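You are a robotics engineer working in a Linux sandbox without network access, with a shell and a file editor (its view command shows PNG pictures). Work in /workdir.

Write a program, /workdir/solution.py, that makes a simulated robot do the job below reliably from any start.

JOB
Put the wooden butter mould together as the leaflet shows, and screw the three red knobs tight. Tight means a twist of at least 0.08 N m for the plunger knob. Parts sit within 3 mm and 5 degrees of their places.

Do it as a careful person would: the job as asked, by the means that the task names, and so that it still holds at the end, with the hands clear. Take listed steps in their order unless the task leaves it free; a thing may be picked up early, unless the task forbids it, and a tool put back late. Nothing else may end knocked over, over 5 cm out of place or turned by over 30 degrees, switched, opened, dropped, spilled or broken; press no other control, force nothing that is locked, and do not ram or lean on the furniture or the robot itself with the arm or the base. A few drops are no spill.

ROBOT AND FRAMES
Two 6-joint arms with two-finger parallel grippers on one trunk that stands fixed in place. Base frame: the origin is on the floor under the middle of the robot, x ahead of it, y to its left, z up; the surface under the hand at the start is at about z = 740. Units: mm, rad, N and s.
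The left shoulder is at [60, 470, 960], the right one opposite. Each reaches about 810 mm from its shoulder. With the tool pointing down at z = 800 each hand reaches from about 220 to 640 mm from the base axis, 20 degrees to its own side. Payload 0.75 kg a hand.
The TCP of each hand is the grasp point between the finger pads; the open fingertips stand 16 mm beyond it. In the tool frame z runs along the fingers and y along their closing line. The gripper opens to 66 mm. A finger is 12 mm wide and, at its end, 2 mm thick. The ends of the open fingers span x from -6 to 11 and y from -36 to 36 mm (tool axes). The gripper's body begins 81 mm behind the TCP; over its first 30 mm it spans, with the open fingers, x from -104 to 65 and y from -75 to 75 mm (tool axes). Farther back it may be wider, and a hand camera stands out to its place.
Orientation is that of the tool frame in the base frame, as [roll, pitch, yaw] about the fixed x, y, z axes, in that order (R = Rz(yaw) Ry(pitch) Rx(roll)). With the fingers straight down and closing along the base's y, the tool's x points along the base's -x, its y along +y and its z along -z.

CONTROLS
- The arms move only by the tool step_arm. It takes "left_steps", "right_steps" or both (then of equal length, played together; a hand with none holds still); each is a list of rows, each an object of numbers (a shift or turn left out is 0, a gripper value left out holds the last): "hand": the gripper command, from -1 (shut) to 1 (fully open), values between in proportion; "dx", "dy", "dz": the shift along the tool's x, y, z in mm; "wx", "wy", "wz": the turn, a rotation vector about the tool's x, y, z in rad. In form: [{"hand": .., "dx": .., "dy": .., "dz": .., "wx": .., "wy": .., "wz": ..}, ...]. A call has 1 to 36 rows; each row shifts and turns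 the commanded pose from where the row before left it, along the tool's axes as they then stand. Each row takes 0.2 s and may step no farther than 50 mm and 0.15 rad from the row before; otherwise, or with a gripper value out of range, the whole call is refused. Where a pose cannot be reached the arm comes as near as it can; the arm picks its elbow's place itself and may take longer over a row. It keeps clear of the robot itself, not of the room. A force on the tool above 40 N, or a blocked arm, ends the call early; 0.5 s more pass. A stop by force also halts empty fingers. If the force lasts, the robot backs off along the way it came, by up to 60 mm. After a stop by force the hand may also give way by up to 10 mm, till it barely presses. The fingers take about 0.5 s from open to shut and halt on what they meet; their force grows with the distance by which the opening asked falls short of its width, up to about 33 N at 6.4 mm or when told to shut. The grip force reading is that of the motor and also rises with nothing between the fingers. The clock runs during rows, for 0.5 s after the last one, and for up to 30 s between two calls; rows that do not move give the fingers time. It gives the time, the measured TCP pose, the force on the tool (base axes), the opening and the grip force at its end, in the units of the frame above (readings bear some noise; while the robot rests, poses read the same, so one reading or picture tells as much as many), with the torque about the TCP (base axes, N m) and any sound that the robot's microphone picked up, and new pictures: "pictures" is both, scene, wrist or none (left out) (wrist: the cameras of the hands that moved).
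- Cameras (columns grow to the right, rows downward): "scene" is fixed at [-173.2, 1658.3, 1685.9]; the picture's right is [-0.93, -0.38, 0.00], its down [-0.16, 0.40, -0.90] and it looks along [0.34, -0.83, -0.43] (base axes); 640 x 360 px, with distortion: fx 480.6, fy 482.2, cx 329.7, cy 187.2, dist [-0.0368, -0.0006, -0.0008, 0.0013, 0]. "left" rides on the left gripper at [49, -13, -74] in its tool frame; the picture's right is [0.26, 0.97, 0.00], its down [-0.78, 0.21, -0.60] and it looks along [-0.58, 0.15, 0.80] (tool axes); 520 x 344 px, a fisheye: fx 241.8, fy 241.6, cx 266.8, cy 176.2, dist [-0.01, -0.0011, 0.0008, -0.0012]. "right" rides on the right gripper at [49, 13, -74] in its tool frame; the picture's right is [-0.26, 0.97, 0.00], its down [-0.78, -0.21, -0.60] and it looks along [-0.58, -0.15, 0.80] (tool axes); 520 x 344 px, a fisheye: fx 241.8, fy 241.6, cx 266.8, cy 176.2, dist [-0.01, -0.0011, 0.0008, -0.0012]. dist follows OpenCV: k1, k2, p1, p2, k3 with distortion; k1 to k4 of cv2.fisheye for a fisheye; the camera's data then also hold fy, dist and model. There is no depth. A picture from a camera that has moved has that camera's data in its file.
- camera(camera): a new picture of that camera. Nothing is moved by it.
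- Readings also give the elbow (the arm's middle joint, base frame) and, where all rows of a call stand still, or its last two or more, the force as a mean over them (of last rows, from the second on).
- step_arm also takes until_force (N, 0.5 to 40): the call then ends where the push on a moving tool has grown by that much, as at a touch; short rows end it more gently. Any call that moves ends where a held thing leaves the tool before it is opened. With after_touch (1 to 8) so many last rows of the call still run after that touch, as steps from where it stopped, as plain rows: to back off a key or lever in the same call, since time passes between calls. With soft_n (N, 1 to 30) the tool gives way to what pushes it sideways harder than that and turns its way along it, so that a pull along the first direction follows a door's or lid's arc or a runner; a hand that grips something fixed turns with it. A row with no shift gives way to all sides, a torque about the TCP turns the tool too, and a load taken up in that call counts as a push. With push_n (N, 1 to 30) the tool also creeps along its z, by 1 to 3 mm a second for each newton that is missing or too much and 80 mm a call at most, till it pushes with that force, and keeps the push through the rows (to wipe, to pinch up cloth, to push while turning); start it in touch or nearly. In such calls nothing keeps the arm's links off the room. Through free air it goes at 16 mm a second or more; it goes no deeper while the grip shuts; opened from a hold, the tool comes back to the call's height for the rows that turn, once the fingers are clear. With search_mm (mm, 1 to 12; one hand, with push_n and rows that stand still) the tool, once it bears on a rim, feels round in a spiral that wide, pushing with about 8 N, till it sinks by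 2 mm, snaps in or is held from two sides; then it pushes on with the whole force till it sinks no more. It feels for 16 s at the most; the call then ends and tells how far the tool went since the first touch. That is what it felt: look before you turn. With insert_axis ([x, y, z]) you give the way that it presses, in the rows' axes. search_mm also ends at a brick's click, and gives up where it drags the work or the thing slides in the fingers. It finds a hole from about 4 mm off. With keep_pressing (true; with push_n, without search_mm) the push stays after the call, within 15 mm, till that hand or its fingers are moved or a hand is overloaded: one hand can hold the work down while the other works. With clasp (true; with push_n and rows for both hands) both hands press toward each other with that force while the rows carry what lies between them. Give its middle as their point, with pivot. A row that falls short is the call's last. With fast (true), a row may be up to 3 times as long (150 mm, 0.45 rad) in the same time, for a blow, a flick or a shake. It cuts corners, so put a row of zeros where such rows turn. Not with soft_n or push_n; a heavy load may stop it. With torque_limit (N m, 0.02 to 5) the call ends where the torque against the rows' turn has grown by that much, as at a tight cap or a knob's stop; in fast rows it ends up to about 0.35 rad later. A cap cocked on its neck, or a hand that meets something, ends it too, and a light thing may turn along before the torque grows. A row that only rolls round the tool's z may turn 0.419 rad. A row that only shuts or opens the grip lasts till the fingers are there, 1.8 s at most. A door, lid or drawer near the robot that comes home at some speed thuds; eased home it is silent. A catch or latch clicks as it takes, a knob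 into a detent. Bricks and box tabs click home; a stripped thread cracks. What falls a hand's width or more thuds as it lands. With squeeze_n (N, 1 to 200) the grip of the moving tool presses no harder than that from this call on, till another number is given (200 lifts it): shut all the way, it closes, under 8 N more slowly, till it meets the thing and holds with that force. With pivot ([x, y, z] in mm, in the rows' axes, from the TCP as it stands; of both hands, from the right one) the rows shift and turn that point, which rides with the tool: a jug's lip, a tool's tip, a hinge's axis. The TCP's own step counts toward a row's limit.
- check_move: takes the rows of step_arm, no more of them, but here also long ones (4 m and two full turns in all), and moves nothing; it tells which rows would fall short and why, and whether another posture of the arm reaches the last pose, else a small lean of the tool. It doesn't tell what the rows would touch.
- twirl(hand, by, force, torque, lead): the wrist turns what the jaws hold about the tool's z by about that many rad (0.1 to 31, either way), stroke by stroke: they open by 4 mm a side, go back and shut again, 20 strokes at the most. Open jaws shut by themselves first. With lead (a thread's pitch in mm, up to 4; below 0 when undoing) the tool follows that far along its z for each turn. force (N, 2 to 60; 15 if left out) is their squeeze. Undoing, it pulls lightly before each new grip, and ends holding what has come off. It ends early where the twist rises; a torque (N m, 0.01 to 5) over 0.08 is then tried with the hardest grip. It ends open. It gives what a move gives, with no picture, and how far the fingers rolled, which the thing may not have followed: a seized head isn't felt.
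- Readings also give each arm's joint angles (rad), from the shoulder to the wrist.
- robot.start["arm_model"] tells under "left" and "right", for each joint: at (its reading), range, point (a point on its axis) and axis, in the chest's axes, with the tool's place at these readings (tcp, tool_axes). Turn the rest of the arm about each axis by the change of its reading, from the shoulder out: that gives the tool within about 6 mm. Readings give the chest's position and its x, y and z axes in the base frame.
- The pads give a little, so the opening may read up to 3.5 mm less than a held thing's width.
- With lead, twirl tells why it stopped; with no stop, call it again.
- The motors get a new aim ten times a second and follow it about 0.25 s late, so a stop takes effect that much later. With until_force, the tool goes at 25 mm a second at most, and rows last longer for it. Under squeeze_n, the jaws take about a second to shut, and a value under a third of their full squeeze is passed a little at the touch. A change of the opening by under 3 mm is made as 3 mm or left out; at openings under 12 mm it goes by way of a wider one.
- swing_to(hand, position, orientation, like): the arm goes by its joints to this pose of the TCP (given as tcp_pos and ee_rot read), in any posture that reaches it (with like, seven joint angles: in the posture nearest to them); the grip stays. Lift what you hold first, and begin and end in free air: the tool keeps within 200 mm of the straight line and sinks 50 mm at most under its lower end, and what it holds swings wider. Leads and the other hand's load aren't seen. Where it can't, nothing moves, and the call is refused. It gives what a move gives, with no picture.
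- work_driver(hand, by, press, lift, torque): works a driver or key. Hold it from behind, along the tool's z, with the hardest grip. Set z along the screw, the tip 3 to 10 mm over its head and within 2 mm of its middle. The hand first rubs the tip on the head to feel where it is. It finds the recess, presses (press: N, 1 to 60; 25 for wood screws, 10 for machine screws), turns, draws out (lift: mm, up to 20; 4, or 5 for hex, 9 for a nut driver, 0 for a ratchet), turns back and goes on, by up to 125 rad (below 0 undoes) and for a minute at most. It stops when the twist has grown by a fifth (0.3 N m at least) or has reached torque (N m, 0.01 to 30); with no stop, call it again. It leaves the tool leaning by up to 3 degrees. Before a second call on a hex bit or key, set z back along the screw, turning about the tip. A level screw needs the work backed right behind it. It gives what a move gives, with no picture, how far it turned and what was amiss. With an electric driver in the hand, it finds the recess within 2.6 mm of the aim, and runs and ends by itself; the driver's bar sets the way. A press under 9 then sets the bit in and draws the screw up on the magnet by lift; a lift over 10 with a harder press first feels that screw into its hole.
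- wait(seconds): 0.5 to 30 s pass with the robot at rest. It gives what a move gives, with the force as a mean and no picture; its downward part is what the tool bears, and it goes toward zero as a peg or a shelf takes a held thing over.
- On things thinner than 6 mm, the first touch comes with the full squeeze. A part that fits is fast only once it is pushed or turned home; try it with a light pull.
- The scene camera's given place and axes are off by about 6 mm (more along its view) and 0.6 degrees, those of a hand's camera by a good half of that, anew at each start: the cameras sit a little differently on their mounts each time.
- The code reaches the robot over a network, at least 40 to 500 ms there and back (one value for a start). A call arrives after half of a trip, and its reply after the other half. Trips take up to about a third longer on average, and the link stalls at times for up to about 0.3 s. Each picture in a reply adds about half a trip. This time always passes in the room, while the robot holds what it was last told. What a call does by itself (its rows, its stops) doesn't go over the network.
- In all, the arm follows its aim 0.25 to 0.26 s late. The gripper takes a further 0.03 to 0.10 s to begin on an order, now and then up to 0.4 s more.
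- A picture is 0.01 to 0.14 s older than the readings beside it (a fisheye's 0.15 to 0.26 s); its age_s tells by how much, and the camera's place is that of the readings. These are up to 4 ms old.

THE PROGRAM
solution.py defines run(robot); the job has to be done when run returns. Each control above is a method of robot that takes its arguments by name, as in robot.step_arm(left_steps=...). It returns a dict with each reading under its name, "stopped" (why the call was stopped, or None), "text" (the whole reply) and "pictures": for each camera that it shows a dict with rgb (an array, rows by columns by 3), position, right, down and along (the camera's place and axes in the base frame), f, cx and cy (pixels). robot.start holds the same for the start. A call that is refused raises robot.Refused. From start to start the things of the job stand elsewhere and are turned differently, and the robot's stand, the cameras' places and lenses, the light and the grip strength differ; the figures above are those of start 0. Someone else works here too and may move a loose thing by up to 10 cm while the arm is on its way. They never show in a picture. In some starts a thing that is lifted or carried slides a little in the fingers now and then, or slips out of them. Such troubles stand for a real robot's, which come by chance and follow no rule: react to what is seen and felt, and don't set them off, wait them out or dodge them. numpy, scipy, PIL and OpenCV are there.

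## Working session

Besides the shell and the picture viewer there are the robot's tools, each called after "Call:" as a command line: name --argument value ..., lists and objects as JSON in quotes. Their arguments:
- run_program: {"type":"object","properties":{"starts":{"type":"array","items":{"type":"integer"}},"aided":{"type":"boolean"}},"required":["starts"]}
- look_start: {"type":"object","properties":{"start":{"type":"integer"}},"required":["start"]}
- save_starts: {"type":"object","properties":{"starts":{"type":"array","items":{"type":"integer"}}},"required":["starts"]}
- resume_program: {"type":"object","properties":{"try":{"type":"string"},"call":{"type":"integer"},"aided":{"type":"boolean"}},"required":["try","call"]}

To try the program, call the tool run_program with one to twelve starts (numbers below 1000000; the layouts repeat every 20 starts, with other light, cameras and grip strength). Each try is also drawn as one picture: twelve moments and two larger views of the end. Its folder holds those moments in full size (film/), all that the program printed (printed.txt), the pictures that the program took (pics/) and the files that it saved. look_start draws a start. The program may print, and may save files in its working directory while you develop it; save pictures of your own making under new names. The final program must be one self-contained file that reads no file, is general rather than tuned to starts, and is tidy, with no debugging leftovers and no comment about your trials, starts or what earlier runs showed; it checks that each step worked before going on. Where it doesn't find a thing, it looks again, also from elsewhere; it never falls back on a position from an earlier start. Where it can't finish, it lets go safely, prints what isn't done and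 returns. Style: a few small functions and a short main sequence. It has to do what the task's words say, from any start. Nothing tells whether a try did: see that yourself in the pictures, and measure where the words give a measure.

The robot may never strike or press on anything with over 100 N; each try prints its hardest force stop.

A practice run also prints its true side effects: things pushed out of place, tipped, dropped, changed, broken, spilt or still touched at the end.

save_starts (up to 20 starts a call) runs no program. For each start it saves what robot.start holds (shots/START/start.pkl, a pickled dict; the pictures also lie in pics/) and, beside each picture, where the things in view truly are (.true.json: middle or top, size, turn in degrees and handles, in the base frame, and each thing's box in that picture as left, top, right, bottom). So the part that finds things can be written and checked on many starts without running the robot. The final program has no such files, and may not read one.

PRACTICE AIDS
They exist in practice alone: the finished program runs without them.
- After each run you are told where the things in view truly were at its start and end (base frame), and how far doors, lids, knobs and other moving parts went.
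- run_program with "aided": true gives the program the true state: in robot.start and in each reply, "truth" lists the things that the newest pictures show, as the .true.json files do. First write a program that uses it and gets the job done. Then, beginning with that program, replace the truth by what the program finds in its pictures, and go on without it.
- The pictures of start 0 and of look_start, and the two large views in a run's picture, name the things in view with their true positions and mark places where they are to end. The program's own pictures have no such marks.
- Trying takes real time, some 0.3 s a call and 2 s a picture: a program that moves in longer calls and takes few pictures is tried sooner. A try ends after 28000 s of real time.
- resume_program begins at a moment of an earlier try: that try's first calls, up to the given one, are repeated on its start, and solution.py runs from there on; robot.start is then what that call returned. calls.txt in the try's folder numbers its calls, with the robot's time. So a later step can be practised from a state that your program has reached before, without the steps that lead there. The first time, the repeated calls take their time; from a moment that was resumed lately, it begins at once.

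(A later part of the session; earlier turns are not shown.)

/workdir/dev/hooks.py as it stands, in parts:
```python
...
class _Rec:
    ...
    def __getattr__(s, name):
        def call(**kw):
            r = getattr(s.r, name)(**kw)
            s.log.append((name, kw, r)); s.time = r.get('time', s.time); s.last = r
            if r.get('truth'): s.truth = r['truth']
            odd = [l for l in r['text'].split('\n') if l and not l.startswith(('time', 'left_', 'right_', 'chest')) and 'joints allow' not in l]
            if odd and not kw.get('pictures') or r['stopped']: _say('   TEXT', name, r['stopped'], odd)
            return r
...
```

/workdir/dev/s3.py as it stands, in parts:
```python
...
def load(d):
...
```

Call:
run_program --starts '[20,22,23,33,47,17]' --aided true

```text
start 20: the program ran to its end; ended at 1993 s after 1418 calls; force stops 0; side effects: none; picture: runs/026_start20/film.png
truly, at the start (base frame, mm): mould base middle [441.0, 52.0, 751.0], turned -115.0 degrees; mould side middle [506.0, 407.0, 776.0], turned -92.0 degrees; mould side middle [548.0, 406.0, 776.0], turned -92.0 degrees; mould divider middle [454.0, -195.0, 772.0], turned -90.0 degrees; mould divider middle [498.0, -195.0, 772.0], turned -90.0 degrees; mould end middle [542.0, -195.0, 788.0], turned -90.0 degrees; mould end middle [586.0, -195.0, 788.0], turned -90.0 degrees; butter plunger middle [776.0, 238.0, 785.0], turned 130.0 degrees; butter plunger middle [744.0, 402.0, 785.0], turned 43.0 degrees; butter plunger middle [265.0, 278.0, 785.0], turned 157.0 degrees; mould yoke middle [636.0, 101.0, 746.0], turned 80.0 degrees; plunger knob middle [325.0, -223.0, 753.0], turned 53.0 degrees; plunger knob middle [404.0, -339.0, 753.0],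 turned 37.0 degrees; plunger knob middle [654.0, -72.0, 753.0], turned 169.0 degrees; short draining rack middle [520.0, -195.0, 750.0], turned -90.0 degrees
truly, at the end (base frame, mm): mould base middle [312.0, -44.0, 751.0], turned -120.0 degrees; mould side middle [340.0, -59.0, 784.0], turned -120.0 degrees; mould side middle [286.0, -28.0, 784.0], turned -120.0 degrees; mould divider middle [297.0, -71.0, 787.0], turned 150.0 degrees; mould divider middle [328.0, -16.0, 788.0], turned 150.0 degrees; mould end middle [267.0, -125.0, 803.0], turned -30.0 degrees; mould end middle [359.0, 37.0, 803.0], turned -30.0 degrees; butter plunger middle [282.0, -97.0, 808.0], turned 150.0 degrees; butter plunger middle [343.0, 11.0, 808.0], turned -30.0 degrees; butter plunger middle [313.0, -43.0, 808.0], turned 147.0 degrees; mould yoke middle [313.0, -43.0, 832.0], turned -120.0 degrees; plunger knob middle [282.0, -97.0, 855.0], turned 126.0 degrees; plunger knob middle [343.0, 11.0, 855.0], turned 84.0 degrees; plunger knob middle [313.0, -43.0, 855.0], turned -75.0 degrees; long draining rack middle [524.0, 407.0, 750.0], turned -92.0 degrees; short draining rack middle [518.0, -196.0, 750.0], turned -90.0 degrees

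start 22: the program ran to its end; ended at 2025 s after 1244 calls; force stops 0; side effects: none; picture: runs/026_start22/film.png
truly, at the start (base frame, mm): mould base middle [509.0, 20.0, 751.0], turned 179.0 degrees; mould side middle [481.0, 299.0, 776.0], turned -84.0 degrees; mould side middle [522.0, 303.0, 776.0], turned -84.0 degrees; mould divider middle [364.0, -269.0, 772.0], turned -104.0 degrees; mould divider middle [406.0, -280.0, 772.0], turned -104.0 degrees; mould end middle [449.0, -291.0, 788.0], turned -104.0 degrees; mould end middle [492.0, -302.0, 788.0], turned -104.0 degrees; butter plunger middle [697.0, 281.0, 785.0], turned -21.0 degrees; butter plunger middle [300.0, 218.0, 785.0], turned -53.0 degrees; butter plunger middle [412.0, -137.0, 785.0], turned -68.0 degrees; mould yoke middle [684.0, -328.0, 746.0], turned 86.0 degrees; plunger knob middle [295.0, -361.0, 753.0], turned 101.0 degrees; plunger knob middle [647.0, -142.0, 753.0], turned -31.0 degrees; plunger knob middle [575.0, -386.0, 753.0], turned 171.0 degrees; short draining rack middle [428.0, -286.0, 750.0], turned -104.0 degrees; long draining rack middle [502.0, 301.0, 750.0], turned -84.0 degrees
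truly, at the end (base frame, mm): mould base middle [333.0, -18.0, 751.0], turned 179.0 degrees; mould side middle [334.0, 13.0, 784.0], turned -1.0 degrees; mould side middle [333.0, -50.0, 784.0], turned 179.0 degrees; mould divider middle [365.0, -19.0, 788.0], turned -91.0 degrees; mould divider middle [302.0, -18.0, 787.0], turned -91.0 degrees; mould end middle [427.0, -20.0, 803.0], turned -91.0 degrees; mould end middle [241.0, -16.0, 803.0], turned -91.0 degrees; butter plunger middle [334.0, -18.0, 808.0], turned -95.0 degrees; butter plunger middle [395.0, -20.0, 808.0], turned -1.0 degrees; butter plunger middle [271.0, -17.0, 808.0], turned -92.0 degrees; mould yoke middle [333.0, -18.0, 832.0], turned -1.0 degrees; plunger knob middle [395.0, -20.0, 855.0], turned 139.0 degrees; plunger knob middle [334.0, -18.0, 855.0], turned -28.0 degrees; plunger knob middle [271.0, -17.0, 855.0], turned -121.0 degrees; short draining rack middle [426.0, -285.0, 750.0], turned -104.0 degrees; long draining rack middle [501.0, 301.0, 750.0], turned -84.0 degrees

start 23: the program ran to its end; ended at 1467 s after 1025 calls; force stops 1, the hardest at 40 N; side effects: none; picture: runs/026_start23/film.png
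truly, at the start (base frame, mm): mould base middle [465.0, 175.0, 751.0], turned 29.0 degrees; mould side middle [481.0, 504.0, 776.0], turned -90.0 degrees; mould side middle [523.0, 504.0, 776.0], turned -90.0 degrees; mould divider middle [477.0, -98.0, 772.0], turned -76.0 degrees; mould divider middle [520.0, -87.0, 772.0], turned -76.0 degrees; mould end middle [562.0, -77.0, 788.0], turned -76.0 degrees; mould end middle [605.0, -66.0, 788.0], turned -76.0 degrees; butter plunger middle [751.0, 548.0, 785.0], turned 29.0 degrees; butter plunger middle [631.0, 593.0, 785.0], turned -83.0 degrees; butter plunger middle [286.0, 385.0, 785.0], turned 136.0 degrees; mould yoke middle [670.0, 292.0, 746.0], turned -87.0 degrees; plunger knob middle [466.0, -262.0, 753.0], turned -127.0 degrees; plunger knob middle [621.0, -265.0, 753.0], turned -59.0 degrees; plunger knob middle [698.0, 120.0, 753.0], turned 101.0 degrees; long draining rack middle [502.0, 504.0, 750.0], turned -90.0 degrees; toy gear middle [510.0, -883.0, 752.0], turned 46.0 degrees
truly, at the end (base frame, mm): mould base middle [307.0, -42.0, 751.0], turned 66.0 degrees; mould side middle [278.0, -29.0, 784.0], turned 66.0 degrees; mould side middle [335.0, -55.0, 784.0], turned -114.0 degrees; mould divider middle [319.0, -14.0, 787.0], turned 156.0 degrees; mould divider middle [294.0, -70.0, 787.0], turned 156.0 degrees; mould end middle [345.0, 43.0, 803.0], turned -24.0 degrees; mould end middle [268.0, -126.0, 803.0], turned -24.0 degrees; butter plunger middle [306.0, -42.0, 808.0], turned -24.0 degrees; butter plunger middle [280.0, -98.0, 808.0], turned 156.0 degrees; butter plunger middle [332.0, 15.0, 808.0], turned 66.0 degrees; mould yoke middle [306.0, -41.0, 832.0], turned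 -114.0 degrees; plunger knob middle [332.0, 15.0, 862.0], turned -120.0 degrees; plunger knob middle [621.0, -265.0, 753.0], turned -59.0 degrees; plunger knob middle [698.0, 120.0, 753.0], turned 101.0 degrees; long draining rack middle [501.0, 504.0, 750.0], turned -90.0 degrees

start 33: the program ran to its end; ended at 1647 s after 1323 calls; force stops 0; side effects: none; picture: runs/026_start33/film.png
truly, at the start (base frame, mm): mould base middle [416.0, 64.0, 751.0], turned 130.0 degrees; mould side middle [487.0, 365.0, 776.0], turned -94.0 degrees; mould side middle [529.0, 362.0, 776.0], turned -94.0 degrees; mould divider middle [380.0, -181.0, 772.0], turned -92.0 degrees; mould divider middle [424.0, -183.0, 772.0], turned -92.0 degrees; mould end middle [468.0, -184.0, 788.0], turned -92.0 degrees; mould end middle [512.0, -186.0, 788.0], turned -92.0 degrees; butter plunger middle [776.0, 367.0, 785.0], turned -169.0 degrees; butter plunger middle [392.0, 428.0, 785.0], turned 6.0 degrees; butter plunger middle [634.0, 313.0, 785.0], turned 175.0 degrees; mould yoke middle [625.0, 40.0, 746.0], turned -98.0 degrees; plunger knob middle [619.0, -248.0, 753.0], turned -95.0 degrees; plunger knob middle [467.0, -432.0, 753.0], turned 121.0 degrees; plunger knob middle [275.0, -232.0, 753.0], turned 46.0 degrees; short draining rack middle [446.0, -184.0, 750.0], turned -92.0 degrees
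truly, at the end (base frame, mm): mould base middle [344.0, -36.0, 751.0], turned 178.0 degrees; mould side middle [346.0, -5.0, 784.0], turned -2.0 degrees; mould side middle [343.0, -67.0, 784.0], turned -2.0 degrees; mould divider middle [376.0, -37.0, 788.0], turned -92.0 degrees; mould divider middle [313.0, -35.0, 787.0], turned -92.0 degrees; mould end middle [437.0, -39.0, 803.0], turned -92.0 degrees; mould end middle [251.0, -33.0, 803.0], turned -92.0 degrees; butter plunger middle [345.0, -36.0, 808.0], turned -95.0 degrees; butter plunger middle [406.0, -38.0, 808.0], turned 177.0 degrees; butter plunger middle [282.0, -34.0, 808.0], turned -93.0 degrees; mould yoke middle [345.0, -36.0, 832.0], turned -2.0 degrees; plunger knob middle [282.0, -34.0, 855.0], turned 159.0 degrees; plunger knob middle [406.0, -38.0, 855.0], turned 99.0 degrees; long draining rack middle [506.0, 364.0, 750.0], turned -94.0 degrees; short draining rack middle [446.0, -184.0, 750.0], turned -92.0 degrees

start 47: the program ran to its end; ended at 836 s after 624 calls; force stops 0; side effects: none; picture: runs/026_start47/film.png
truly, at the start (base frame, mm): mould base middle [396.0, 61.0, 751.0], turned -91.0 degrees; mould side middle [413.0, 386.0, 776.0], turned -89.0 degrees; mould side middle [455.0, 387.0, 776.0], turned -89.0 degrees; mould divider middle [428.0, -168.0, 772.0], turned -101.0 degrees; mould divider middle [472.0, -176.0, 772.0], turned -101.0 degrees; mould end middle [515.0, -184.0, 788.0], turned -101.0 degrees; mould end middle [558.0, -192.0, 788.0], turned -101.0 degrees; butter plunger middle [733.0, 487.0, 785.0], turned 16.0 degrees; butter plunger middle [533.0, 354.0, 785.0], turned -90.0 degrees; butter plunger middle [607.0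, 423.0, 785.0], turned -44.0 degrees; mould yoke middle [564.0, 178.0, 746.0], turned -79.0 degrees; plunger knob middle [663.0, -277.0, 753.0], turned -9.0 degrees; plunger knob middle [532.0, -302.0, 753.0], turned -96.0 degrees; plunger knob middle [367.0, -211.0, 753.0], turned 3.0 degrees; short draining rack middle [493.0, -180.0, 750.0], turned -101.0 degrees; long draining rack middle [434.0, 386.0, 750.0], turned -89.0 degrees
truly, at the end (base frame, mm): mould base middle [269.0, -6.0, 751.0], turned -94.0 degrees; mould side middle [300.0, -7.0, 784.0], turned -94.0 degrees; mould side middle [237.0, -3.0, 784.0], turned -94.0 degrees; mould divider middle [267.0, -37.0, 787.0], turned 176.0 degrees; mould divider middle [270.0, 25.0, 787.0], turned 176.0 degrees; mould end middle [263.0, -99.0, 803.0], turned 176.0 degrees; mould end middle [275.0, 87.0, 803.0], turned -4.0 degrees; butter plunger middle [273.0, 56.0, 808.0], turned -93.0 degrees; butter plunger middle [264.0, -68.0, 808.0], turned -4.0 degrees; butter plunger middle [289.0, 231.0, 756.0], turned 117.0 degrees; mould yoke middle [564.0, 178.0, 746.0], turned -79.0 degrees; plunger knob middle [663.0, -277.0, 753.0], turned -9.0 degrees; plunger knob middle [532.0, -302.0, 753.0], turned -96.0 degrees; plunger knob middle [367.0, -211.0, 753.0], turned 3.0 degrees; long draining rack middle [433.0, 386.0, 750.0], turned -89.0 degrees; short draining rack middle [488.0, -181.0, 750.0], turned -100.0 degrees

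start 17: the program ran to its end; ended at 525 s after 352 calls; force stops 0; side effects: none; picture: runs/026_start17/film.png
truly, at the start (base frame, mm): mould base middle [390.0, 47.0, 751.0], turned -85.0 degrees; mould side middle [414.0, 401.0, 776.0], turned -118.0 degrees; mould side middle [451.0, 381.0, 776.0], turned -118.0 degrees; mould divider middle [410.0, -217.0, 772.0], turned -101.0 degrees; mould divider middle [453.0, -225.0, 772.0], turned -101.0 degrees; mould end middle [496.0, -234.0, 788.0], turned -101.0 degrees; mould end middle [540.0, -242.0, 788.0], turned -101.0 degrees; butter plunger middle [603.0, 279.0, 785.0], turned 167.0 degrees; butter plunger middle [687.0, 417.0, 785.0], turned 48.0 degrees; butter plunger middle [568.0, 205.0, 785.0], turned 175.0 degrees; mould yoke middle [593.0, 40.0, 746.0], turned 49.0 degrees; plunger knob middle [642.0, -348.0, 753.0], turned 111.0 degrees; plunger knob middle [638.0, -153.0, 753.0], turned 79.0 degrees; plunger knob middle [520.0, -366.0, 753.0], turned -153.0 degrees; short draining rack middle [475.0, -230.0, 750.0], turned -101.0 degrees; long draining rack middle [433.0, 391.0, 750.0], turned -118.0 degrees
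truly, at the end (base frame, mm): mould base middle [287.0, -19.0, 751.0], turned -85.0 degrees; mould side middle [256.0, -23.0, 784.0], turned 95.0 degrees; mould side middle [318.0, -18.0, 784.0], turned 95.0 degrees; mould divider middle [284.0, 11.0, 787.0], turned -175.0 degrees; mould divider middle [289.0, -51.0, 787.0], turned -175.0 degrees; mould end middle [478.0, -142.0, 781.0], turned 139.0 degrees; mould end middle [279.0, 72.0, 803.0], turned 5.0 degrees; butter plunger middle [687.0, 417.0, 785.0], turned 48.0 degrees; butter plunger middle [568.0, 205.0, 785.0], turned 175.0 degrees; mould yoke middle [593.0, 40.0, 746.0], turned 49.0 degrees; plunger knob middle [588.0, -422.0, 753.0], turned 107.0 degrees; plunger knob middle [638.0, -153.0, 753.0], turned 79.0 degrees; plunger knob middle [520.0, -366.0, 753.0], turned -153.0 degrees; long draining rack middle [432.0, 391.0, 750.0], turned -118.0 degrees; short draining rack middle [473.0, -230.0, 750.0], turned -101.0 degrees
```

```bash
cd /workdir; for k in 20 22 23 33 47 17; do echo "== $k"; grep -E 'PRINT|TEXT|Traceback|Error|BLOCKED|tight|cpu' runs/026_start$k/trace.txt | grep -v 'torque grew' | cut -c1-170 | head -40; done
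```

```text
== 20
[216 t374]   BLOCKED 6.8 in 13 Fz 7.9 [ 0.17 -1.11  6.75 -0.04  0.33  0.12]
[434 t618]    TEXT step_arm None ['left hand out of reach, approached as far as the arm can: row 1 (row 1: joint 2 at its end (1 is at the shoulder); short by 3.0 mm and 
[434 t618] PRINT Trying again: the left arm stopped (out of reach).
[516 t727] PRINT Trying again: the plunger is not where it was.
[554 t788]   BLOCKED 2.3 in 5 Fz 7.5 [ 3.63 -0.44  2.31 -0.26 -0.53  0.43]
[610 t851] PRINT Trying again: the plunger is not where it was.
[770 t1139]   BLOCKED 17.9 in 4 Fz 15.8 [ 0.07 -1.33 17.94  1.93  0.89  0.11]
[826 t1204]   BLOCKED 7.0 in 10 Fz 6.1 [ 0.84  1.98  7.04 -0.04  1.19  0.52]
[929 t1355] tight True
[956 t1388]   BLOCKED 8.5 in 5 Fz 7.7 [ 0.71  1.58  8.54 -0.09  0.87  0.24]
[969 t1403]   BLOCKED 10.9 in 7 Fz 9.0 [-1.78  1.99 10.9  -1.23  2.52  0.22]
[977 t1411]   BLOCKED 10.1 in 6 Fz 9.5 [ 1.3   2.21 10.05 -0.17  0.    0.06]
[985 t1419]   BLOCKED 10.1 in 6 Fz 12.4 [ 1.97  1.1  10.1   0.16  0.31 -0.05]
[999 t1435]   BLOCKED 8.2 in 8 Fz 5.9 [ 0.9   0.26  8.22 -0.8   1.49 -0.46]
[1010 t1457] PRINT Trying again: the knob is not where it was.
[1049 t1551] PRINT Trying again: the fingers missed the knob.
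[1140 t1655] tight True
[1213 t1744]   BLOCKED 8.8 in 20 Fz 11.5 [0.14 0.75 8.77 0.16 0.04 0.51]
[1230 t1762]   BLOCKED 7.2 in 11 Fz 11.8 [ 0.96  0.93  7.2   0.32 -0.13  0.17]
[1414 t1984] tight True
[1416 t1986] PRINT The mould is together and its knobs are tight.
[1418 t1993] cpu 188.690524418
== 22
[581 t977]   BLOCKED 7.9 in 7 Fz 10.3 [0.87 1.85 7.86 0.28 0.65 0.05]
[596 t998]   BLOCKED 7.9 in 9 Fz 5.8 [-0.44 -0.52  7.86 -1.15  0.54 -0.24]
[703 t1192] tight True
[740 t1248]   BLOCKED 7.7 in 15 Fz 6.2 [ 0.59  0.14  7.68 -1.05  1.72  0.46]
[872 t1478] tight True
[896 t1512]    TEXT step_arm None ['right hand out of reach, approached as far as the arm can: row 1 (row 1: joint 2 at its end (1 is at the shoulder); short by 4.0 mm an
[896 t1512] PRINT Trying again: the right arm stopped (out of reach).
[962 t1609]   BLOCKED 7.7 in 5 Fz 9.2 [ 1.37  2.06  7.72 -1.07 -0.02 -0.02]
[1145 t1897] tight False
[1240 t2014] tight True
[1242 t2017] PRINT The mould is together and its knobs are tight.
[1244 t2025] cpu 111.897127406
== 23
[51 t140] PRINT Trying again: the base is not where it was.
[87 t192]    TEXT step_arm stopped in row 1 (left hand): the force on the tool passed its limit at 40 N (the readings are from after the stop); the commanded pose is now 
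[87 t192] PRINT Trying again: the left arm stopped (stopped in row 1 (left hand): the force on the tool passed its limit at 40 N (the readings are from after the stop); t
[88 t193]    TEXT step_arm None ['stops so far: 1, the hardest at 40 N']
[89 t195]    TEXT step_arm None ['stops so far: 1, the hardest at 40 N']
[90 t196]    TEXT step_arm None ['stops so far: 1, the hardest at 40 N']
[91 t198]    TEXT step_arm None ['stops so far: 1, the hardest at 40 N']
[92 t198]    TEXT swing_to None ['stops so far: 1, the hardest at 40 N']
[93 t201]    TEXT step_arm None ['stops so far: 1, the hardest at 40 N']
[95 t203]    TEXT step_arm None ['stops so far: 1, the hardest at 40 N']
[96 t207]    TEXT step_arm None ['stops so far: 1, the hardest at 40 N']
[98 t209]    TEXT step_arm None ['stops so far: 1, the hardest at 40 N']
[99 t214]    TEXT step_arm None ['stops so far: 1, the hardest at 40 N']
[101 t219]    TEXT step_arm None ['stops so far: 1, the hardest at 40 N']
[102 t225]    TEXT step_arm None ['stops so far: 1, the hardest at 40 N']
[103 t226]    TEXT step_arm None ['stops so far: 1, the hardest at 40 N']
[105 t229]    TEXT step_arm None ['stops so far: 1, the hardest at 40 N']
[106 t229]    TEXT step_arm None ['stops so far: 1, the hardest at 40 N']
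[107 t230]    TEXT step_arm None ['stops so far: 1, the hardest at 40 N']
[108 t231]    TEXT step_arm None ['stops so far: 1, the hardest at 40 N']
[109 t232]    TEXT step_arm None ['stops so far: 1, the hardest at 40 N']
[110 t233]    TEXT step_arm None ['stops so far: 1, the hardest at 40 N']
[111 t234]    TEXT step_arm None ['stops so far: 1, the hardest at 40 N']
[112 t235]    TEXT step_arm None ['stops so far: 1, the hardest at 40 N']
[113 t235]    TEXT step_arm None ['stops so far: 1, the hardest at 40 N']
[114 t236]    TEXT step_arm None ['stops so far: 1, the hardest at 40 N']
[115 t237]    TEXT step_arm None ['stops so far: 1, the hardest at 40 N']
[116 t238]    TEXT step_arm None ['stops so far: 1, the hardest at 40 N']
[117 t239]    TEXT step_arm None ['stops so far: 1, the hardest at 40 N']
[118 t240]    TEXT step_arm None ['stops so far: 1, the hardest at 40 N']
[119 t241]    TEXT step_arm None ['stops so far: 1, the hardest at 40 N']
[120 t242]    TEXT step_arm None ['stops so far: 1, the hardest at 40 N']
[121 t243]    TEXT step_arm None ['stops so far: 1, the hardest at 40 N']
[122 t244]    TEXT step_arm None ['stops so far: 1, the hardest at 40 N']
[123 t244]    TEXT step_arm None ['stops so far: 1, the hardest at 40 N']
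[124 t245]    TEXT step_arm None ['stops so far: 1, the hardest at 40 N']
[125 t246]    TEXT step_arm None ['stops so far: 1, the hardest at 40 N']
[126 t247]    TEXT step_arm None ['stops so far: 1, the hardest at 40 N']
[127 t248]    TEXT step_arm None ['stops so far: 1, the hardest at 40 N']
[128 t249]    TEXT step_arm None ['stops so far: 1, the hardest at 40 N']
== 33
[142 t256]   BLOCKED 3.8 in 7 Fz 10.3 [ 0.74 -0.48  3.84 -0.1   0.02 -0.15]
[594 t796]   BLOCKED 5.7 in 14 Fz 11.6 [ 0.48  0.53  5.7  -0.41 -0.2   0.03]
[760 t998] tight False
[894 t1113] tight False
[982 t1192] tight True
[1014 t1231]   BLOCKED 6.0 in 9 Fz 9.7 [ 0.31  0.44  6.04 -0.46  0.72 -0.27]
[1175 t1429] tight True
[1237 t1502]   BLOCKED 5.9 in 6 Fz 6.5 [ 1.3   2.55  5.92  0.54 -0.25  0.22]
[1319 t1638] tight True
[1321 t1641] PRINT The mould is together and its knobs are tight.
[1323 t1647] cpu 105.07334987099999
== 47
[422 t564]   BLOCKED 3.0 in 23 Fz 15.1 [ 1.17  0.76  2.99  0.34 -0.   -0.22]
[447 t586]   BLOCKED 3.1 in 21 Fz 9.6 [-0.2  -1.01  3.06 -0.1   0.05 -0.08]
[467 t605]   BLOCKED 4.0 in 16 Fz 10.2 [-0.29 -1.14  3.98  0.78  0.2  -0.02]
[492 t627]   BLOCKED 2.3 in 21 Fz 16.1 [-0.5  -0.02  2.28  0.7   0.88  0.03]
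[516 t648]   BLOCKED 2.6 in 20 Fz 15.7 [ 1.25 -1.45  2.58 -0.21 -1.13 -0.15]
[516 t648] PRINT Trying again: the plunger does not go in.
[567 t748]    TEXT step_arm stopped in row 7 (left hand): the held thing left the tool; the commanded pose is now the measured one ['stopped in row 7 (left hand): the hel
[567 t748] PRINT Trying again: the left arm stopped (stopped in row 7 (left hand): the held thing left the tool; the commanded pose is now the measured one).
[623 t828] PRINT Stopped, as no hand can take the plunger. Not done: fit the next plunger, fit the next yoke, fit the next knob, tighten it, fit the next knob, tighten it
[624 t836] cpu 88.486821321
== 17
[261 t378]    TEXT step_arm stopped in row 14 (right hand): the held thing left the tool; the commanded pose is now the measured one ['stopped in row 14 (right hand): the
[261 t378] PRINT Trying again: the right arm stopped (stopped in row 14 (right hand): the held thing left the tool; the commanded pose is now the measured one).
[351 t517] PRINT Stopped, as no hand can take the end. Not done: fit the next end, fit the next plunger, fit the next plunger, fit the next plunger, fit the next yoke, fi
[352 t525] cpu 56.935820527000004
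```

```bash
cd /workdir; sed -i "s/l.startswith(('time', /l.startswith(('stops so', 'time', /" dev/hooks.py; sed -i '/stops so far: 1, the hardest at 40 N.\]$/{/None/d}' runs/026_start23/trace.txt; cat dev/tr.sh dev/ev.sh dev/q1.py dev/tt.py; dev/tr.sh 026_start23 46 88 | cut -c1-170; grep -E 'PRINT|TEXT|Traceback|Error|BLOCKED|tight|cpu' runs/026_start23/trace.txt | cut -c1-200 | tail -n +4| head -50
```

```text
#!/bin/sh
# tr.sh run from to
awk -v a=$2 -v b=$3 '{n=substr($1,2)+0} n>=a&&n<=b' runs/$1/trace.txt | cut -c1-${W:-150}
#!/bin/sh
# brief event list of a run folder
for d in "$@"; do echo "== $d"; grep -v -E '\]      +(m|l) |look (left|right) \[\]|^  |workdir|look|advance|identif|release|took|eased' $d/trace.txt | sed 's/array(//g; s/np.float64//g' | cut -c1-${W:-170}; done
import pickle,sys,numpy as np
np.set_printoptions(precision=2,suppress=True,linewidth=220)
L=pickle.load(open(f'/workdir/runs/{sys.argv[1]}/log.pkl','rb'))
h=sys.argv[2]
for i in range(int(sys.argv[3]),int(sys.argv[4])+1):
    n,k,r=L[i]
    rows=k.get(h+'_steps',[])
    d=f"{len(rows)}x{ {a:round(b,2) for a,b in rows[0].items()} }" if rows and len(rows[0])<3 else n
    T=[(t['name'].split()[-1],*np.round(t['centre'],1),round(t['yaw'])) for t in r.get('truth',[]) if any(x in t['name'] for x in sys.argv[5].split(','))] if len(sys.argv)>5 else ''
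    print(i,d,np.array(r[h+'_tcp_pos']),np.array(r[h+'_ft_force']),r[h+'_ft_torque'][2],r[h+'_opening'],r[h+'_joint angles'][-1],*[' '.join(map(str,t)) for t in T])
"truth at calls: tt.py run name-part calls..."
import pickle,sys
L=pickle.load(open(f'/workdir/runs/{sys.argv[1]}/log.pkl','rb'))
for i in sys.argv[3:]:
    print(i,*[(t['name'].split()[-1],*map(round,t['centre']),'yaw',round(t['yaw']),t['tilt'],*map(round,t['foot_top_z'])) for t in L[int(i)][2]['truth'] if any(n in t['name'] for n in sys.argv[2].split(','))])
[46 t119]   look left ['plunger']
[46 t119] identify plunger
[46 t119]      m plunger True [0.68 0.75 0.95] [ 8.03 -0.05  0.   -0.    0.   11.06]
[46 t119]      m plunger True [0.6  0.74 1.18] [-0.28 -0.18 -0.    0.   -0.    0.18]
[46 t119]      m plunger True [0.66 0.76 1.42] [ 0.19  0.31 -0.    0.   -0.   -0.18]
[46 t119]      m plunger False [0.36 0.45 8.71] [ 0.  0.  0.  0. -0. -0.]
[46 t119]      m plunger False [ 0.21  0.59 14.33] [ 0.  0. -0. -0. -0.  0.]
[46 t119]      m plunger False [0.31 0.72 0.44] [ 0.  0.  0.  0. -0.  0.]
[46 t119]      m plunger False [0.29 0.68 7.83] [ 0.  0.  0. -0.  0.  0.]
[46 t119]      m plunger False [ 0.24  0.6  12.68] [ 0.  0. -0. -0.  0. -0.]
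[46 t119]      m plunger False [0.27 0.62 1.67] [ 0.  0.  0. -0.  0.  0.]
[46 t119]      m plunger False [0.42 0.56 1.3 ] [ 0.  0.  0. -0.  0. -0.]
[46 t119]      m plunger False [0.44 0.59 1.58] [ 0.  0.  0. -0.  0.  0.]
[46 t119]      m plunger False [0.39 0.63 0.99] [0. 0. 0. 0. 0. 0.]
[46 t119]      m plunger False [0.31 0.86 5.68] [-0.  0.  0.  0. -0.  0.]
[46 t119]      m plunger False [ 0.31  0.81 12.86] [ 0.  0.  0.  0. -0. -0.]
[46 t119]      m plunger False [ 0.28  0.7  21.49] [-0. -0. -0. -0.  0. -0.]
[46 t119]      m plunger False [0.36 0.47 3.25] [-0. -0.  0.  0.  0. -0.]
[46 t119]      m plunger False [0.24 0.4  1.55] [-0.  0.  0.  0.  0. -0.]
[46 t119]      m plunger False [ 0.23  0.57 11.69] [-0.  0.  0.  0. -0.  0.]
[46 t119]      m plunger False [0.28 0.5  9.97] [-0.  0. -0.  0.  0.  0.]
[46 t119]      m plunger False [ 0.2   0.46 25.93] [ 0.  0.  0. -0. -0. -0.]
[46 t119]      m plunger False [ 0.33  0.5  22.72] [ 0.  0.  0. -0. -0. -0.]
[46 t119]      m plunger True [ 0.55  0.99 25.43] [ -7.02  -4.39 -12.55  -4.51  10.84   3.19]
[46 t119]      m plunger False [ 0.35  0.59 15.85] [ 0. -0.  0.  0.  0.  0.]
[46 t119]      m plunger False [ 0.47  0.81 40.23] [ 0.  0. -0.  0. -0. -0.]
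[46 t119]      m plunger False [0.32 0.44 4.79] [ 0. -0. -0.  0.  0.  0.]
[46 t119]      m plunger False [0.29 0.56 4.25] [ 0.  0. -0. -0. -0. -0.]
[46 t119]      m plunger False [0.34 0.54 1.79] [ 0.  0.  0. -0. -0.  0.]
[46 t119]      m plunger False [0.25 0.44 5.94] [-0.  0. -0.  0.  0. -0.]
[46 t119]      m plunger False [0.33 0.54 1.99] [ 0.  0.  0. -0. -0. -0.]
[46 t119]      m plunger False [0.21 0.48 5.73] [ 0.  0.  0. -0. -0. -0.]
[46 t119]      m plunger False [0.24 0.65 8.01] [-0.  0.  0. -0. -0.  0.]
[46 t119]      m plunger False [0.26 0.47 7.68] [ 0. -0. -0.  0.  0. -0.]
[46 t119]      m plunger False [0.38 0.42 2.05] [ 0.  0.  0.  0. -0. -0.]
[46 t119]   identified True
[46 t119]   located plunger [746.53 553.74 740.    -0.    -0.   119.57]
[46 t119] take ('base', 'left', array([462.55, 177.73, 740.  ]), 'tilt', 0, 'goal', array([306.55, -38.27, 740.  ]))
[51 t140]   look left []
[51 t140]      m base False [0.22 0.47 3.09] [-0. -0.  0.  0.  0.  0.]
[51 t140]      m base False [0.23 0.47 5.63] [ 0. -0.  0.  0.  0. -0.]
[51 t140] PRINT Trying again: the base is not where it was.
[51 t140] locate base
[55 t146]   look left ['base']
[58 t152]   look left ['base']
[61 t158]   look left ['base']
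[61 t158] identify base
[61 t158]      m base True [0.71 0.99 0.98] [-0.89 -0.83  0.   -0.   -0.    0.31]
[61 t158]      m base True [0.7  0.99 4.31] [ 0.74 -0.02 -0.   -0.    0.    0.15]
[61 t158]      m base True [0.66 0.99 1.3 ] [-0.21 -0.15  0.    0.    0.   -0.03]
[61 t158]   identified True
[61 t158]   located base [396.52 208.19 740.    -0.     0.    30.13]
[61 t158] take ('base', 'left', array([396.52, 208.19, 740.  ]), 'tilt', 0, 'goal', array([312.52, -43.81, 740.  ]))
[65 t171]   look left []
[65 t171]      m base True [0.71 0.99 0.22] [-0.46 -0.14  0.    0.    0.   -0.02]
[66 t172]        l [ 1.01  1.28 39.66 -0.05 -0.27 -0.09] Fz 3.3 lead [-4.  4. -4. -5. -4. -4.]
[67 t173]        l [ 0.98  0.21 33.45 -0.23 -0.49 -0.2 ] Fz 2.3 lead [-6.  6. -5. -5. -1. -8.]
[68 t174]        l [-1.32  0.91 25.16  0.19  0.05  0.08] Fz 3.6 lead [ -6.   1.  -1.  -4. -11.  -3.]
[69 t175]        l [ 0.67 -1.22 18.81 -0.31 -0.58  0.02] Fz 3.4 lead [-5.  4. -3. -4. -2. -3.]
[70 t176]        l [-0.46 -0.35 13.88 -0.35 -0.62  0.02] Fz 3.7 lead [-3.  5. -5. -4. -2. -1.]
[71 t177]        l [-0.65 -0.21 10.5  -0.35 -0.62  0.02] Fz 3.4 lead [-2.  5. -6. -4.  0.  0.]
[72 t178]        l [-1.06 -0.25  8.39 -0.34 -0.48  0.1 ] Fz 2.5 lead [-1.  5. -6. -2. -3.  1.]
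[73 t179]        l [-1.72  0.26  4.6  -0.16 -0.26 -0.02] Fz 3.2 lead [ 1.  1. -6. -2. -6.  2.]
[74 t179]        l [-0.27 -0.89  3.35 -0.48 -0.66 -0.25] Fz 2.9 lead [ 4.  3. -6. -2. -6. -0.]
[75 t180]        l [ 0.24 -1.3   1.68 -0.59 -0.8  -0.25] Fz 3.6 lead [ 6.  3. -5. -3. -5.  2.]
[76 t181]        l [ 1.22 -0.44  0.42 -0.62 -0.84 -0.25] Fz 4.3 lead [ 5.  2.  0. -3. -8.  1.]
[76 t181]   eased 0.4 in 11 Fz 4.3 [ 1.22 -0.44  0.42 -0.62 -0.84 -0.25]
[77 t182]   took 48.8 [-0.84  0.    0.4  -0.   -0.42 -0.  ]
[78 t183]        l [ 1.81  7.81 -0.58  0.19  0.09  0.5 ] Fz 6.7 lead [-12.   7. -23.  -6.  -1.  -5.]
[79 t184]        l [-0.46  4.22  0.54  0.44 -0.44 -0.46] Fz -5.7 lead [-14. -31.  -4. -21.  -3.  -4.]
[80 t185]        l [-5.82 -3.35  0.35 -0.73  0.02 -0.13] Fz -7.3 lead [ -3. -30.  -6.  -8.  -6.  -5.]
[81 t186]        l [ 0.71  2.99  0.18 -0.03 -0.41 -1.04] Fz 1.8 lead [ -8.   7. -23. -13.   4. -23.]
[82 t187]        l [ 6.11  3.79  0.05  0.24 -0.31  0.34] Fz 1.2 lead [-22.   3. -15. -22.   1. -25.]
[83 t188]        l [ 3.1   1.29 -0.52  0.27 -0.1   0.29] Fz 4.0 lead [-27.  -2.  -6. -28.  -4. -22.]
[84 t189]        l [-5.39 -0.1  -0.43  0.03  0.56  0.64] Fz -0.4 lead [-21.   1. -15. -18.  -5. -11.]
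[85 t190]        l [-6.1   1.19 -0.1   0.21  0.69  0.64] Fz 7.5 lead [-15.   7. -27.  -8.  -9.  -1.]
[86 t191]        l [-2.04 -0.05 -0.    0.02  0.27  0.46] Fz 10.3 lead [-14.   8. -28.  -3. -11.   6.]
[87 t192]    TEXT step_arm stopped in row 1 (left hand): the force on the tool passed its limit at 40 N (the readings are from after the stop); the co
[87 t192] PRINT Trying again: the left arm stopped (stopped in row 1 (left hand): the force on the tool passed its limit at 40 N (the readings are fro
[87 t192] release base
[399 t631]   BLOCKED 2.6 in 4 Fz 14.3 [ 0.83 -0.05  2.58  0.52 -0.73 -0.47]
[515 t778] PRINT Trying again: the plunger is not seen in the fingers.
[599 t882]   BLOCKED 2.5 in 6 Fz 9.5 [ 2.29 -0.87  2.53 -0.44 -0.64  0.38]
[745 t1087]   BLOCKED 8.2 in 2 Fz 9.2 [-3.26 -1.48  8.21 -0.61  1.21 -0.19]
[753 t1099]   BLOCKED 7.5 in 2 Fz 7.9 [-4.09 -3.56  7.53 17.4  -9.73 -1.72]
[762 t1113] PRINT Trying again: the right hand has no free way.
[769 t1129]   BLOCKED 5.6 in 3 Fz 7.8 [ 2.07  0.17  5.61 -0.01 -0.49 -0.29]
[794 t1165]   BLOCKED 8.9 in 4 Fz 9.9 [ 0.66  1.21  8.86 -1.98  0.82  0.48]
[808 t1181]   BLOCKED 7.5 in 8 Fz 7.1 [-0.05  0.65  7.52 -1.12  0.76  0.11]
[810 t1183]    TEXT step_arm stopped in row 3 (right hand): the torque grew by the amount asked; the commanded pose is now the measured one ['stops so far: 1, the hardest at 40 N', 'stopped in row 3 (
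[841 t1226]   BLOCKED 5.1 in 8 Fz 8.6 [ 2.02  0.75  5.09  0.5  -1.11  0.35]
[859 t1246]   BLOCKED 6.3 in 12 Fz 11.2 [-0.45  1.43  6.35 -1.15  0.5  -0.45]
[878 t1266]   BLOCKED 6.3 in 13 Fz 6.5 [-0.45  0.55  6.25 -0.07  0.93  0.05]
[892 t1284]   BLOCKED 7.0 in 8 Fz 6.2 [-0.11  0.23  7.03 -1.26  0.55  0.21]
[907 t1303]   BLOCKED 6.7 in 9 Fz 12.1 [ 0.58  1.59  6.74  1.34 -0.2  -0.27]
[926 t1324]   BLOCKED 7.0 in 14 Fz 8.2 [ 1.11  1.51  7.03  0.18  1.06 -0.29]
[949 t1349]   BLOCKED 6.3 in 17 Fz 7.3 [ 0.79  2.02  6.27  1.43 -0.23 -0.06]
[969 t1372]   BLOCKED 6.1 in 14 Fz 10.6 [1.85 2.39 6.08 0.24 0.11 0.09]
[987 t1392]   BLOCKED 6.7 in 12 Fz 7.9 [0.14 0.69 6.69 0.66 0.31 0.81]
[1006 t1414]   BLOCKED 7.0 in 13 Fz 6.0 [-0.5   0.7   6.96  0.49 -0.52  0.2 ]
[1008 t1416]    TEXT step_arm stopped in row 3 (right hand): the torque grew by the amount asked; the commanded pose is now the measured one ['stops so far: 1, the hardest at 40 N', 'stopped in row 3 
[1024 t1454] PRINT Stopped, as DEV LIMIT. Not done: fit the next knob, tighten it, fit the next knob, tighten it, fit the next knob, tighten it.
[1025 t1467] cpu 129.61482822
```

```bash
cd /workdir; python3 dev/q1.py 026_start23 left 76 89; python3 - <<'E'
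import pickle
L=pickle.load(open('runs/026_start23/log.pkl','rb'))
for i in range(83,89):print(L[i][2]['left_joint angles'],{k:round(v,3) for k,v in L[i][1]['left_steps'][0].items()})
print(L[87][2]['text'][:600])
E
python3 dev/tt.py 026_start23 base,rack,knob,divider 65 95 98 101; ls runs/026_start23/ov_00[6-9]* runs/026_start23/ov_010*
```

```text
76 step_arm [396.6 202.7 773.4] [ 0.2 -2.4  4.3] -0.01 58.1 -1.939
77 2x{'hand': -1.0} [396.6 203.4 773.2] [ 4.3 -4.1 14.3] 0.02 48.8 -1.937
78 step_arm [398.  199.1 773. ] [-8.7 11.9  6.7] -0.02 49.0 -1.911
79 step_arm [383.1 183.9 773.3] [ 9.7 -3.6 -5.7] -0.02 49.0 -1.784
80 step_arm [365.6 164.  773.3] [ 3.6 -4.5 -7.3] -0.04 48.8 -1.665
81 step_arm [360.4 158.2 772.9] [-4.9  8.8  1.8] -0.38 48.8 -1.562
82 step_arm [353.9 146.6 772.9] [-0.5  9.9  1.2] -0.22 49.7 -1.426
83 step_arm [338.8 132.3 772.8] [ 3.1 10.1  4. ] -0.36 49.9 -1.302
84 step_arm [330.1 118.6 773.1] [-1.4  9.2 -0.4] -0.11 49.1 -1.278
85 step_arm [329.5 107.4 773.3] [-6.9 14.5  7.5] 0.08 49.0 -1.262
86 step_arm [333.1  95.2 773. ] [-7.8 15.7 10.3] 0.12 49.0 -1.25
87 step_arm [335.3  87.5 773. ] [ 6.3 -9.3  3.7] -0.08 48.8 -1.248
88 2x{'hand': 0.76} [335.5  87.7 773.1] [ 1.8 -2.8 -0.6] -0.05 57.8 -1.248
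89 step_arm [334.2  87.2 877.5] [-0.6  1.1 -4.3] 0.0 57.8 -1.243
[0.866, 0.585, 0.0, 1.738, 0.045, 0.801, -1.302] {'dx': -23.49, 'dy': -6.757, 'dz': 1.113, 'wx': 0.007, 'wy': -0.006, 'wz': -0.074}
[0.895, 0.599, 0.0, 1.71, 0.061, 0.819, -1.278] {'dx': -13.366, 'dy': 3.488, 'dz': 0.211, 'wx': 0.001, 'wy': -0.006, 'wz': 0.006}
[0.911, 0.62, 0.0, 1.667, 0.061, 0.845, -1.262] {'dx': -7.614, 'dy': 10.183, 'dz': 0.13, 'wx': -0.007, 'wy': 0.004, 'wz': 0.013}
[0.923, 0.649, 0.0, 1.609, 0.056, 0.867, -1.25] {'dx': -8.075, 'dy': 11.501, 'dz': 0.51, 'wx': -0.011, 'wy': 0.002, 'wz': 0.013}
[0.93, 0.663, 0.0, 1.58, 0.052, 0.874, -1.248] {'dx': -9.159, 'dy': 7.557, 'dz': 0.733, 'wx': -0.003, 'wy': 0.001, 'wz': 0.009}
[0.929, 0.663, 0.0, 1.581, 0.056, 0.873, -1.248] {'hand': 0.758}
time: 191.7
left_tcp_pos: [335.3, 87.5, 773.0]
left_ee_rot: [3.133, 0.047, 0.998]
left_ft_force: [6.3, -9.3, 3.7]
left_ft_torque: [0.57, 0.43, -0.08]
left_opening: 48.8
left_grasp_force: 28.0
left_joint angles: [0.93, 0.663, 0.0, 1.58, 0.052, 0.874, -1.248]
left_elbow: [198.9, 284.1, 1159.8]
right_tcp_pos: [375.5, -518.6, 1015.2]
right_ee_rot: [3.073, -0.007, 3.124]
right_ft_force: [-3.7, 1.5, -2.9]
right_ft_torque: [-0.09, -0.14, -0.04]
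right_opening: 66.1
right_grasp_force: 0.0
right_joint angles: [-0.194, -0.106, 0.0, 1.847, 0.066, 1.424, -0.188]
right_elbow: [87.1, -474.9, 1265.1]
left joi
65 ('base', 399, 205, 751, 'yaw', 30, 0, 740, 763) ('divider', 477, -98, 772, 'yaw', -76, 0, 748, 797) ('divider', 520, -87, 772, 'yaw', -76, 0, 748, 797) ('knob', 466, -262, 753, 'yaw', -127, 0, 740, 766) ('knob', 621, -265, 753, 'yaw', -59, 0, 740, 766) ('knob', 698, 120, 753, 'yaw', 101, 0, 740, 766) ('rack', 502, 504, 750, 'yaw', -90, 0, 740, 760) ('rack', 541, -82, 750, 'yaw', -76, 0, 740, 760)
95 ('base', 347, 102, 751, 'yaw', 53, 0, 740, 763) ('divider', 477, -98, 772, 'yaw', -76, 0, 748, 797) ('divider', 520, -87, 772, 'yaw', -76, 0, 748, 797) ('knob', 466, -262, 753, 'yaw', -127, 0, 740, 766) ('knob', 621, -265, 753, 'yaw', -59, 0, 740, 766) ('knob', 698, 120, 753, 'yaw', 101, 0, 740, 766) ('rack', 541, -82, 750, 'yaw', -76, 0, 740, 760) ('rack', 502, 504, 750, 'yaw', -90, 0, 740, 760)
98 ('base', 347, 102, 751, 'yaw', 53, 0, 740, 763) ('divider', 477, -98, 772, 'yaw', -76, 0, 748, 797) ('divider', 520, -87, 772, 'yaw', -76, 0, 748, 797) ('knob', 466, -262, 753, 'yaw', -127, 0, 740, 766) ('knob', 621, -265, 753, 'yaw', -59, 0, 740, 766) ('knob', 698, 120, 753, 'yaw', 101, 0, 740, 766) ('rack', 541, -82, 750, 'yaw', -76, 0, 740, 760)
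101 ('base', 347, 102, 751, 'yaw', 53, 0, 740, 763) ('divider', 477, -98, 772, 'yaw', -76, 0, 748, 797) ('divider', 520, -87, 772, 'yaw', -76, 0, 748, 797) ('knob', 466, -262, 753, 'yaw', -127, 0, 740, 766) ('knob', 621, -265, 753, 'yaw', -59, 0, 740, 766) ('knob', 698, 120, 753, 'yaw', 101, 0, 740, 766) ('rack', 541, -82, 750, 'yaw', -76, 0, 740, 760)
runs/026_start23/ov_0061.jpg
runs/026_start23/ov_0065.jpg
runs/026_start23/ov_0094.jpg
runs/026_start23/ov_0097.jpg
runs/026_start23/ov_0100.jpg
runs/026_start23/ov_0104.jpg
```

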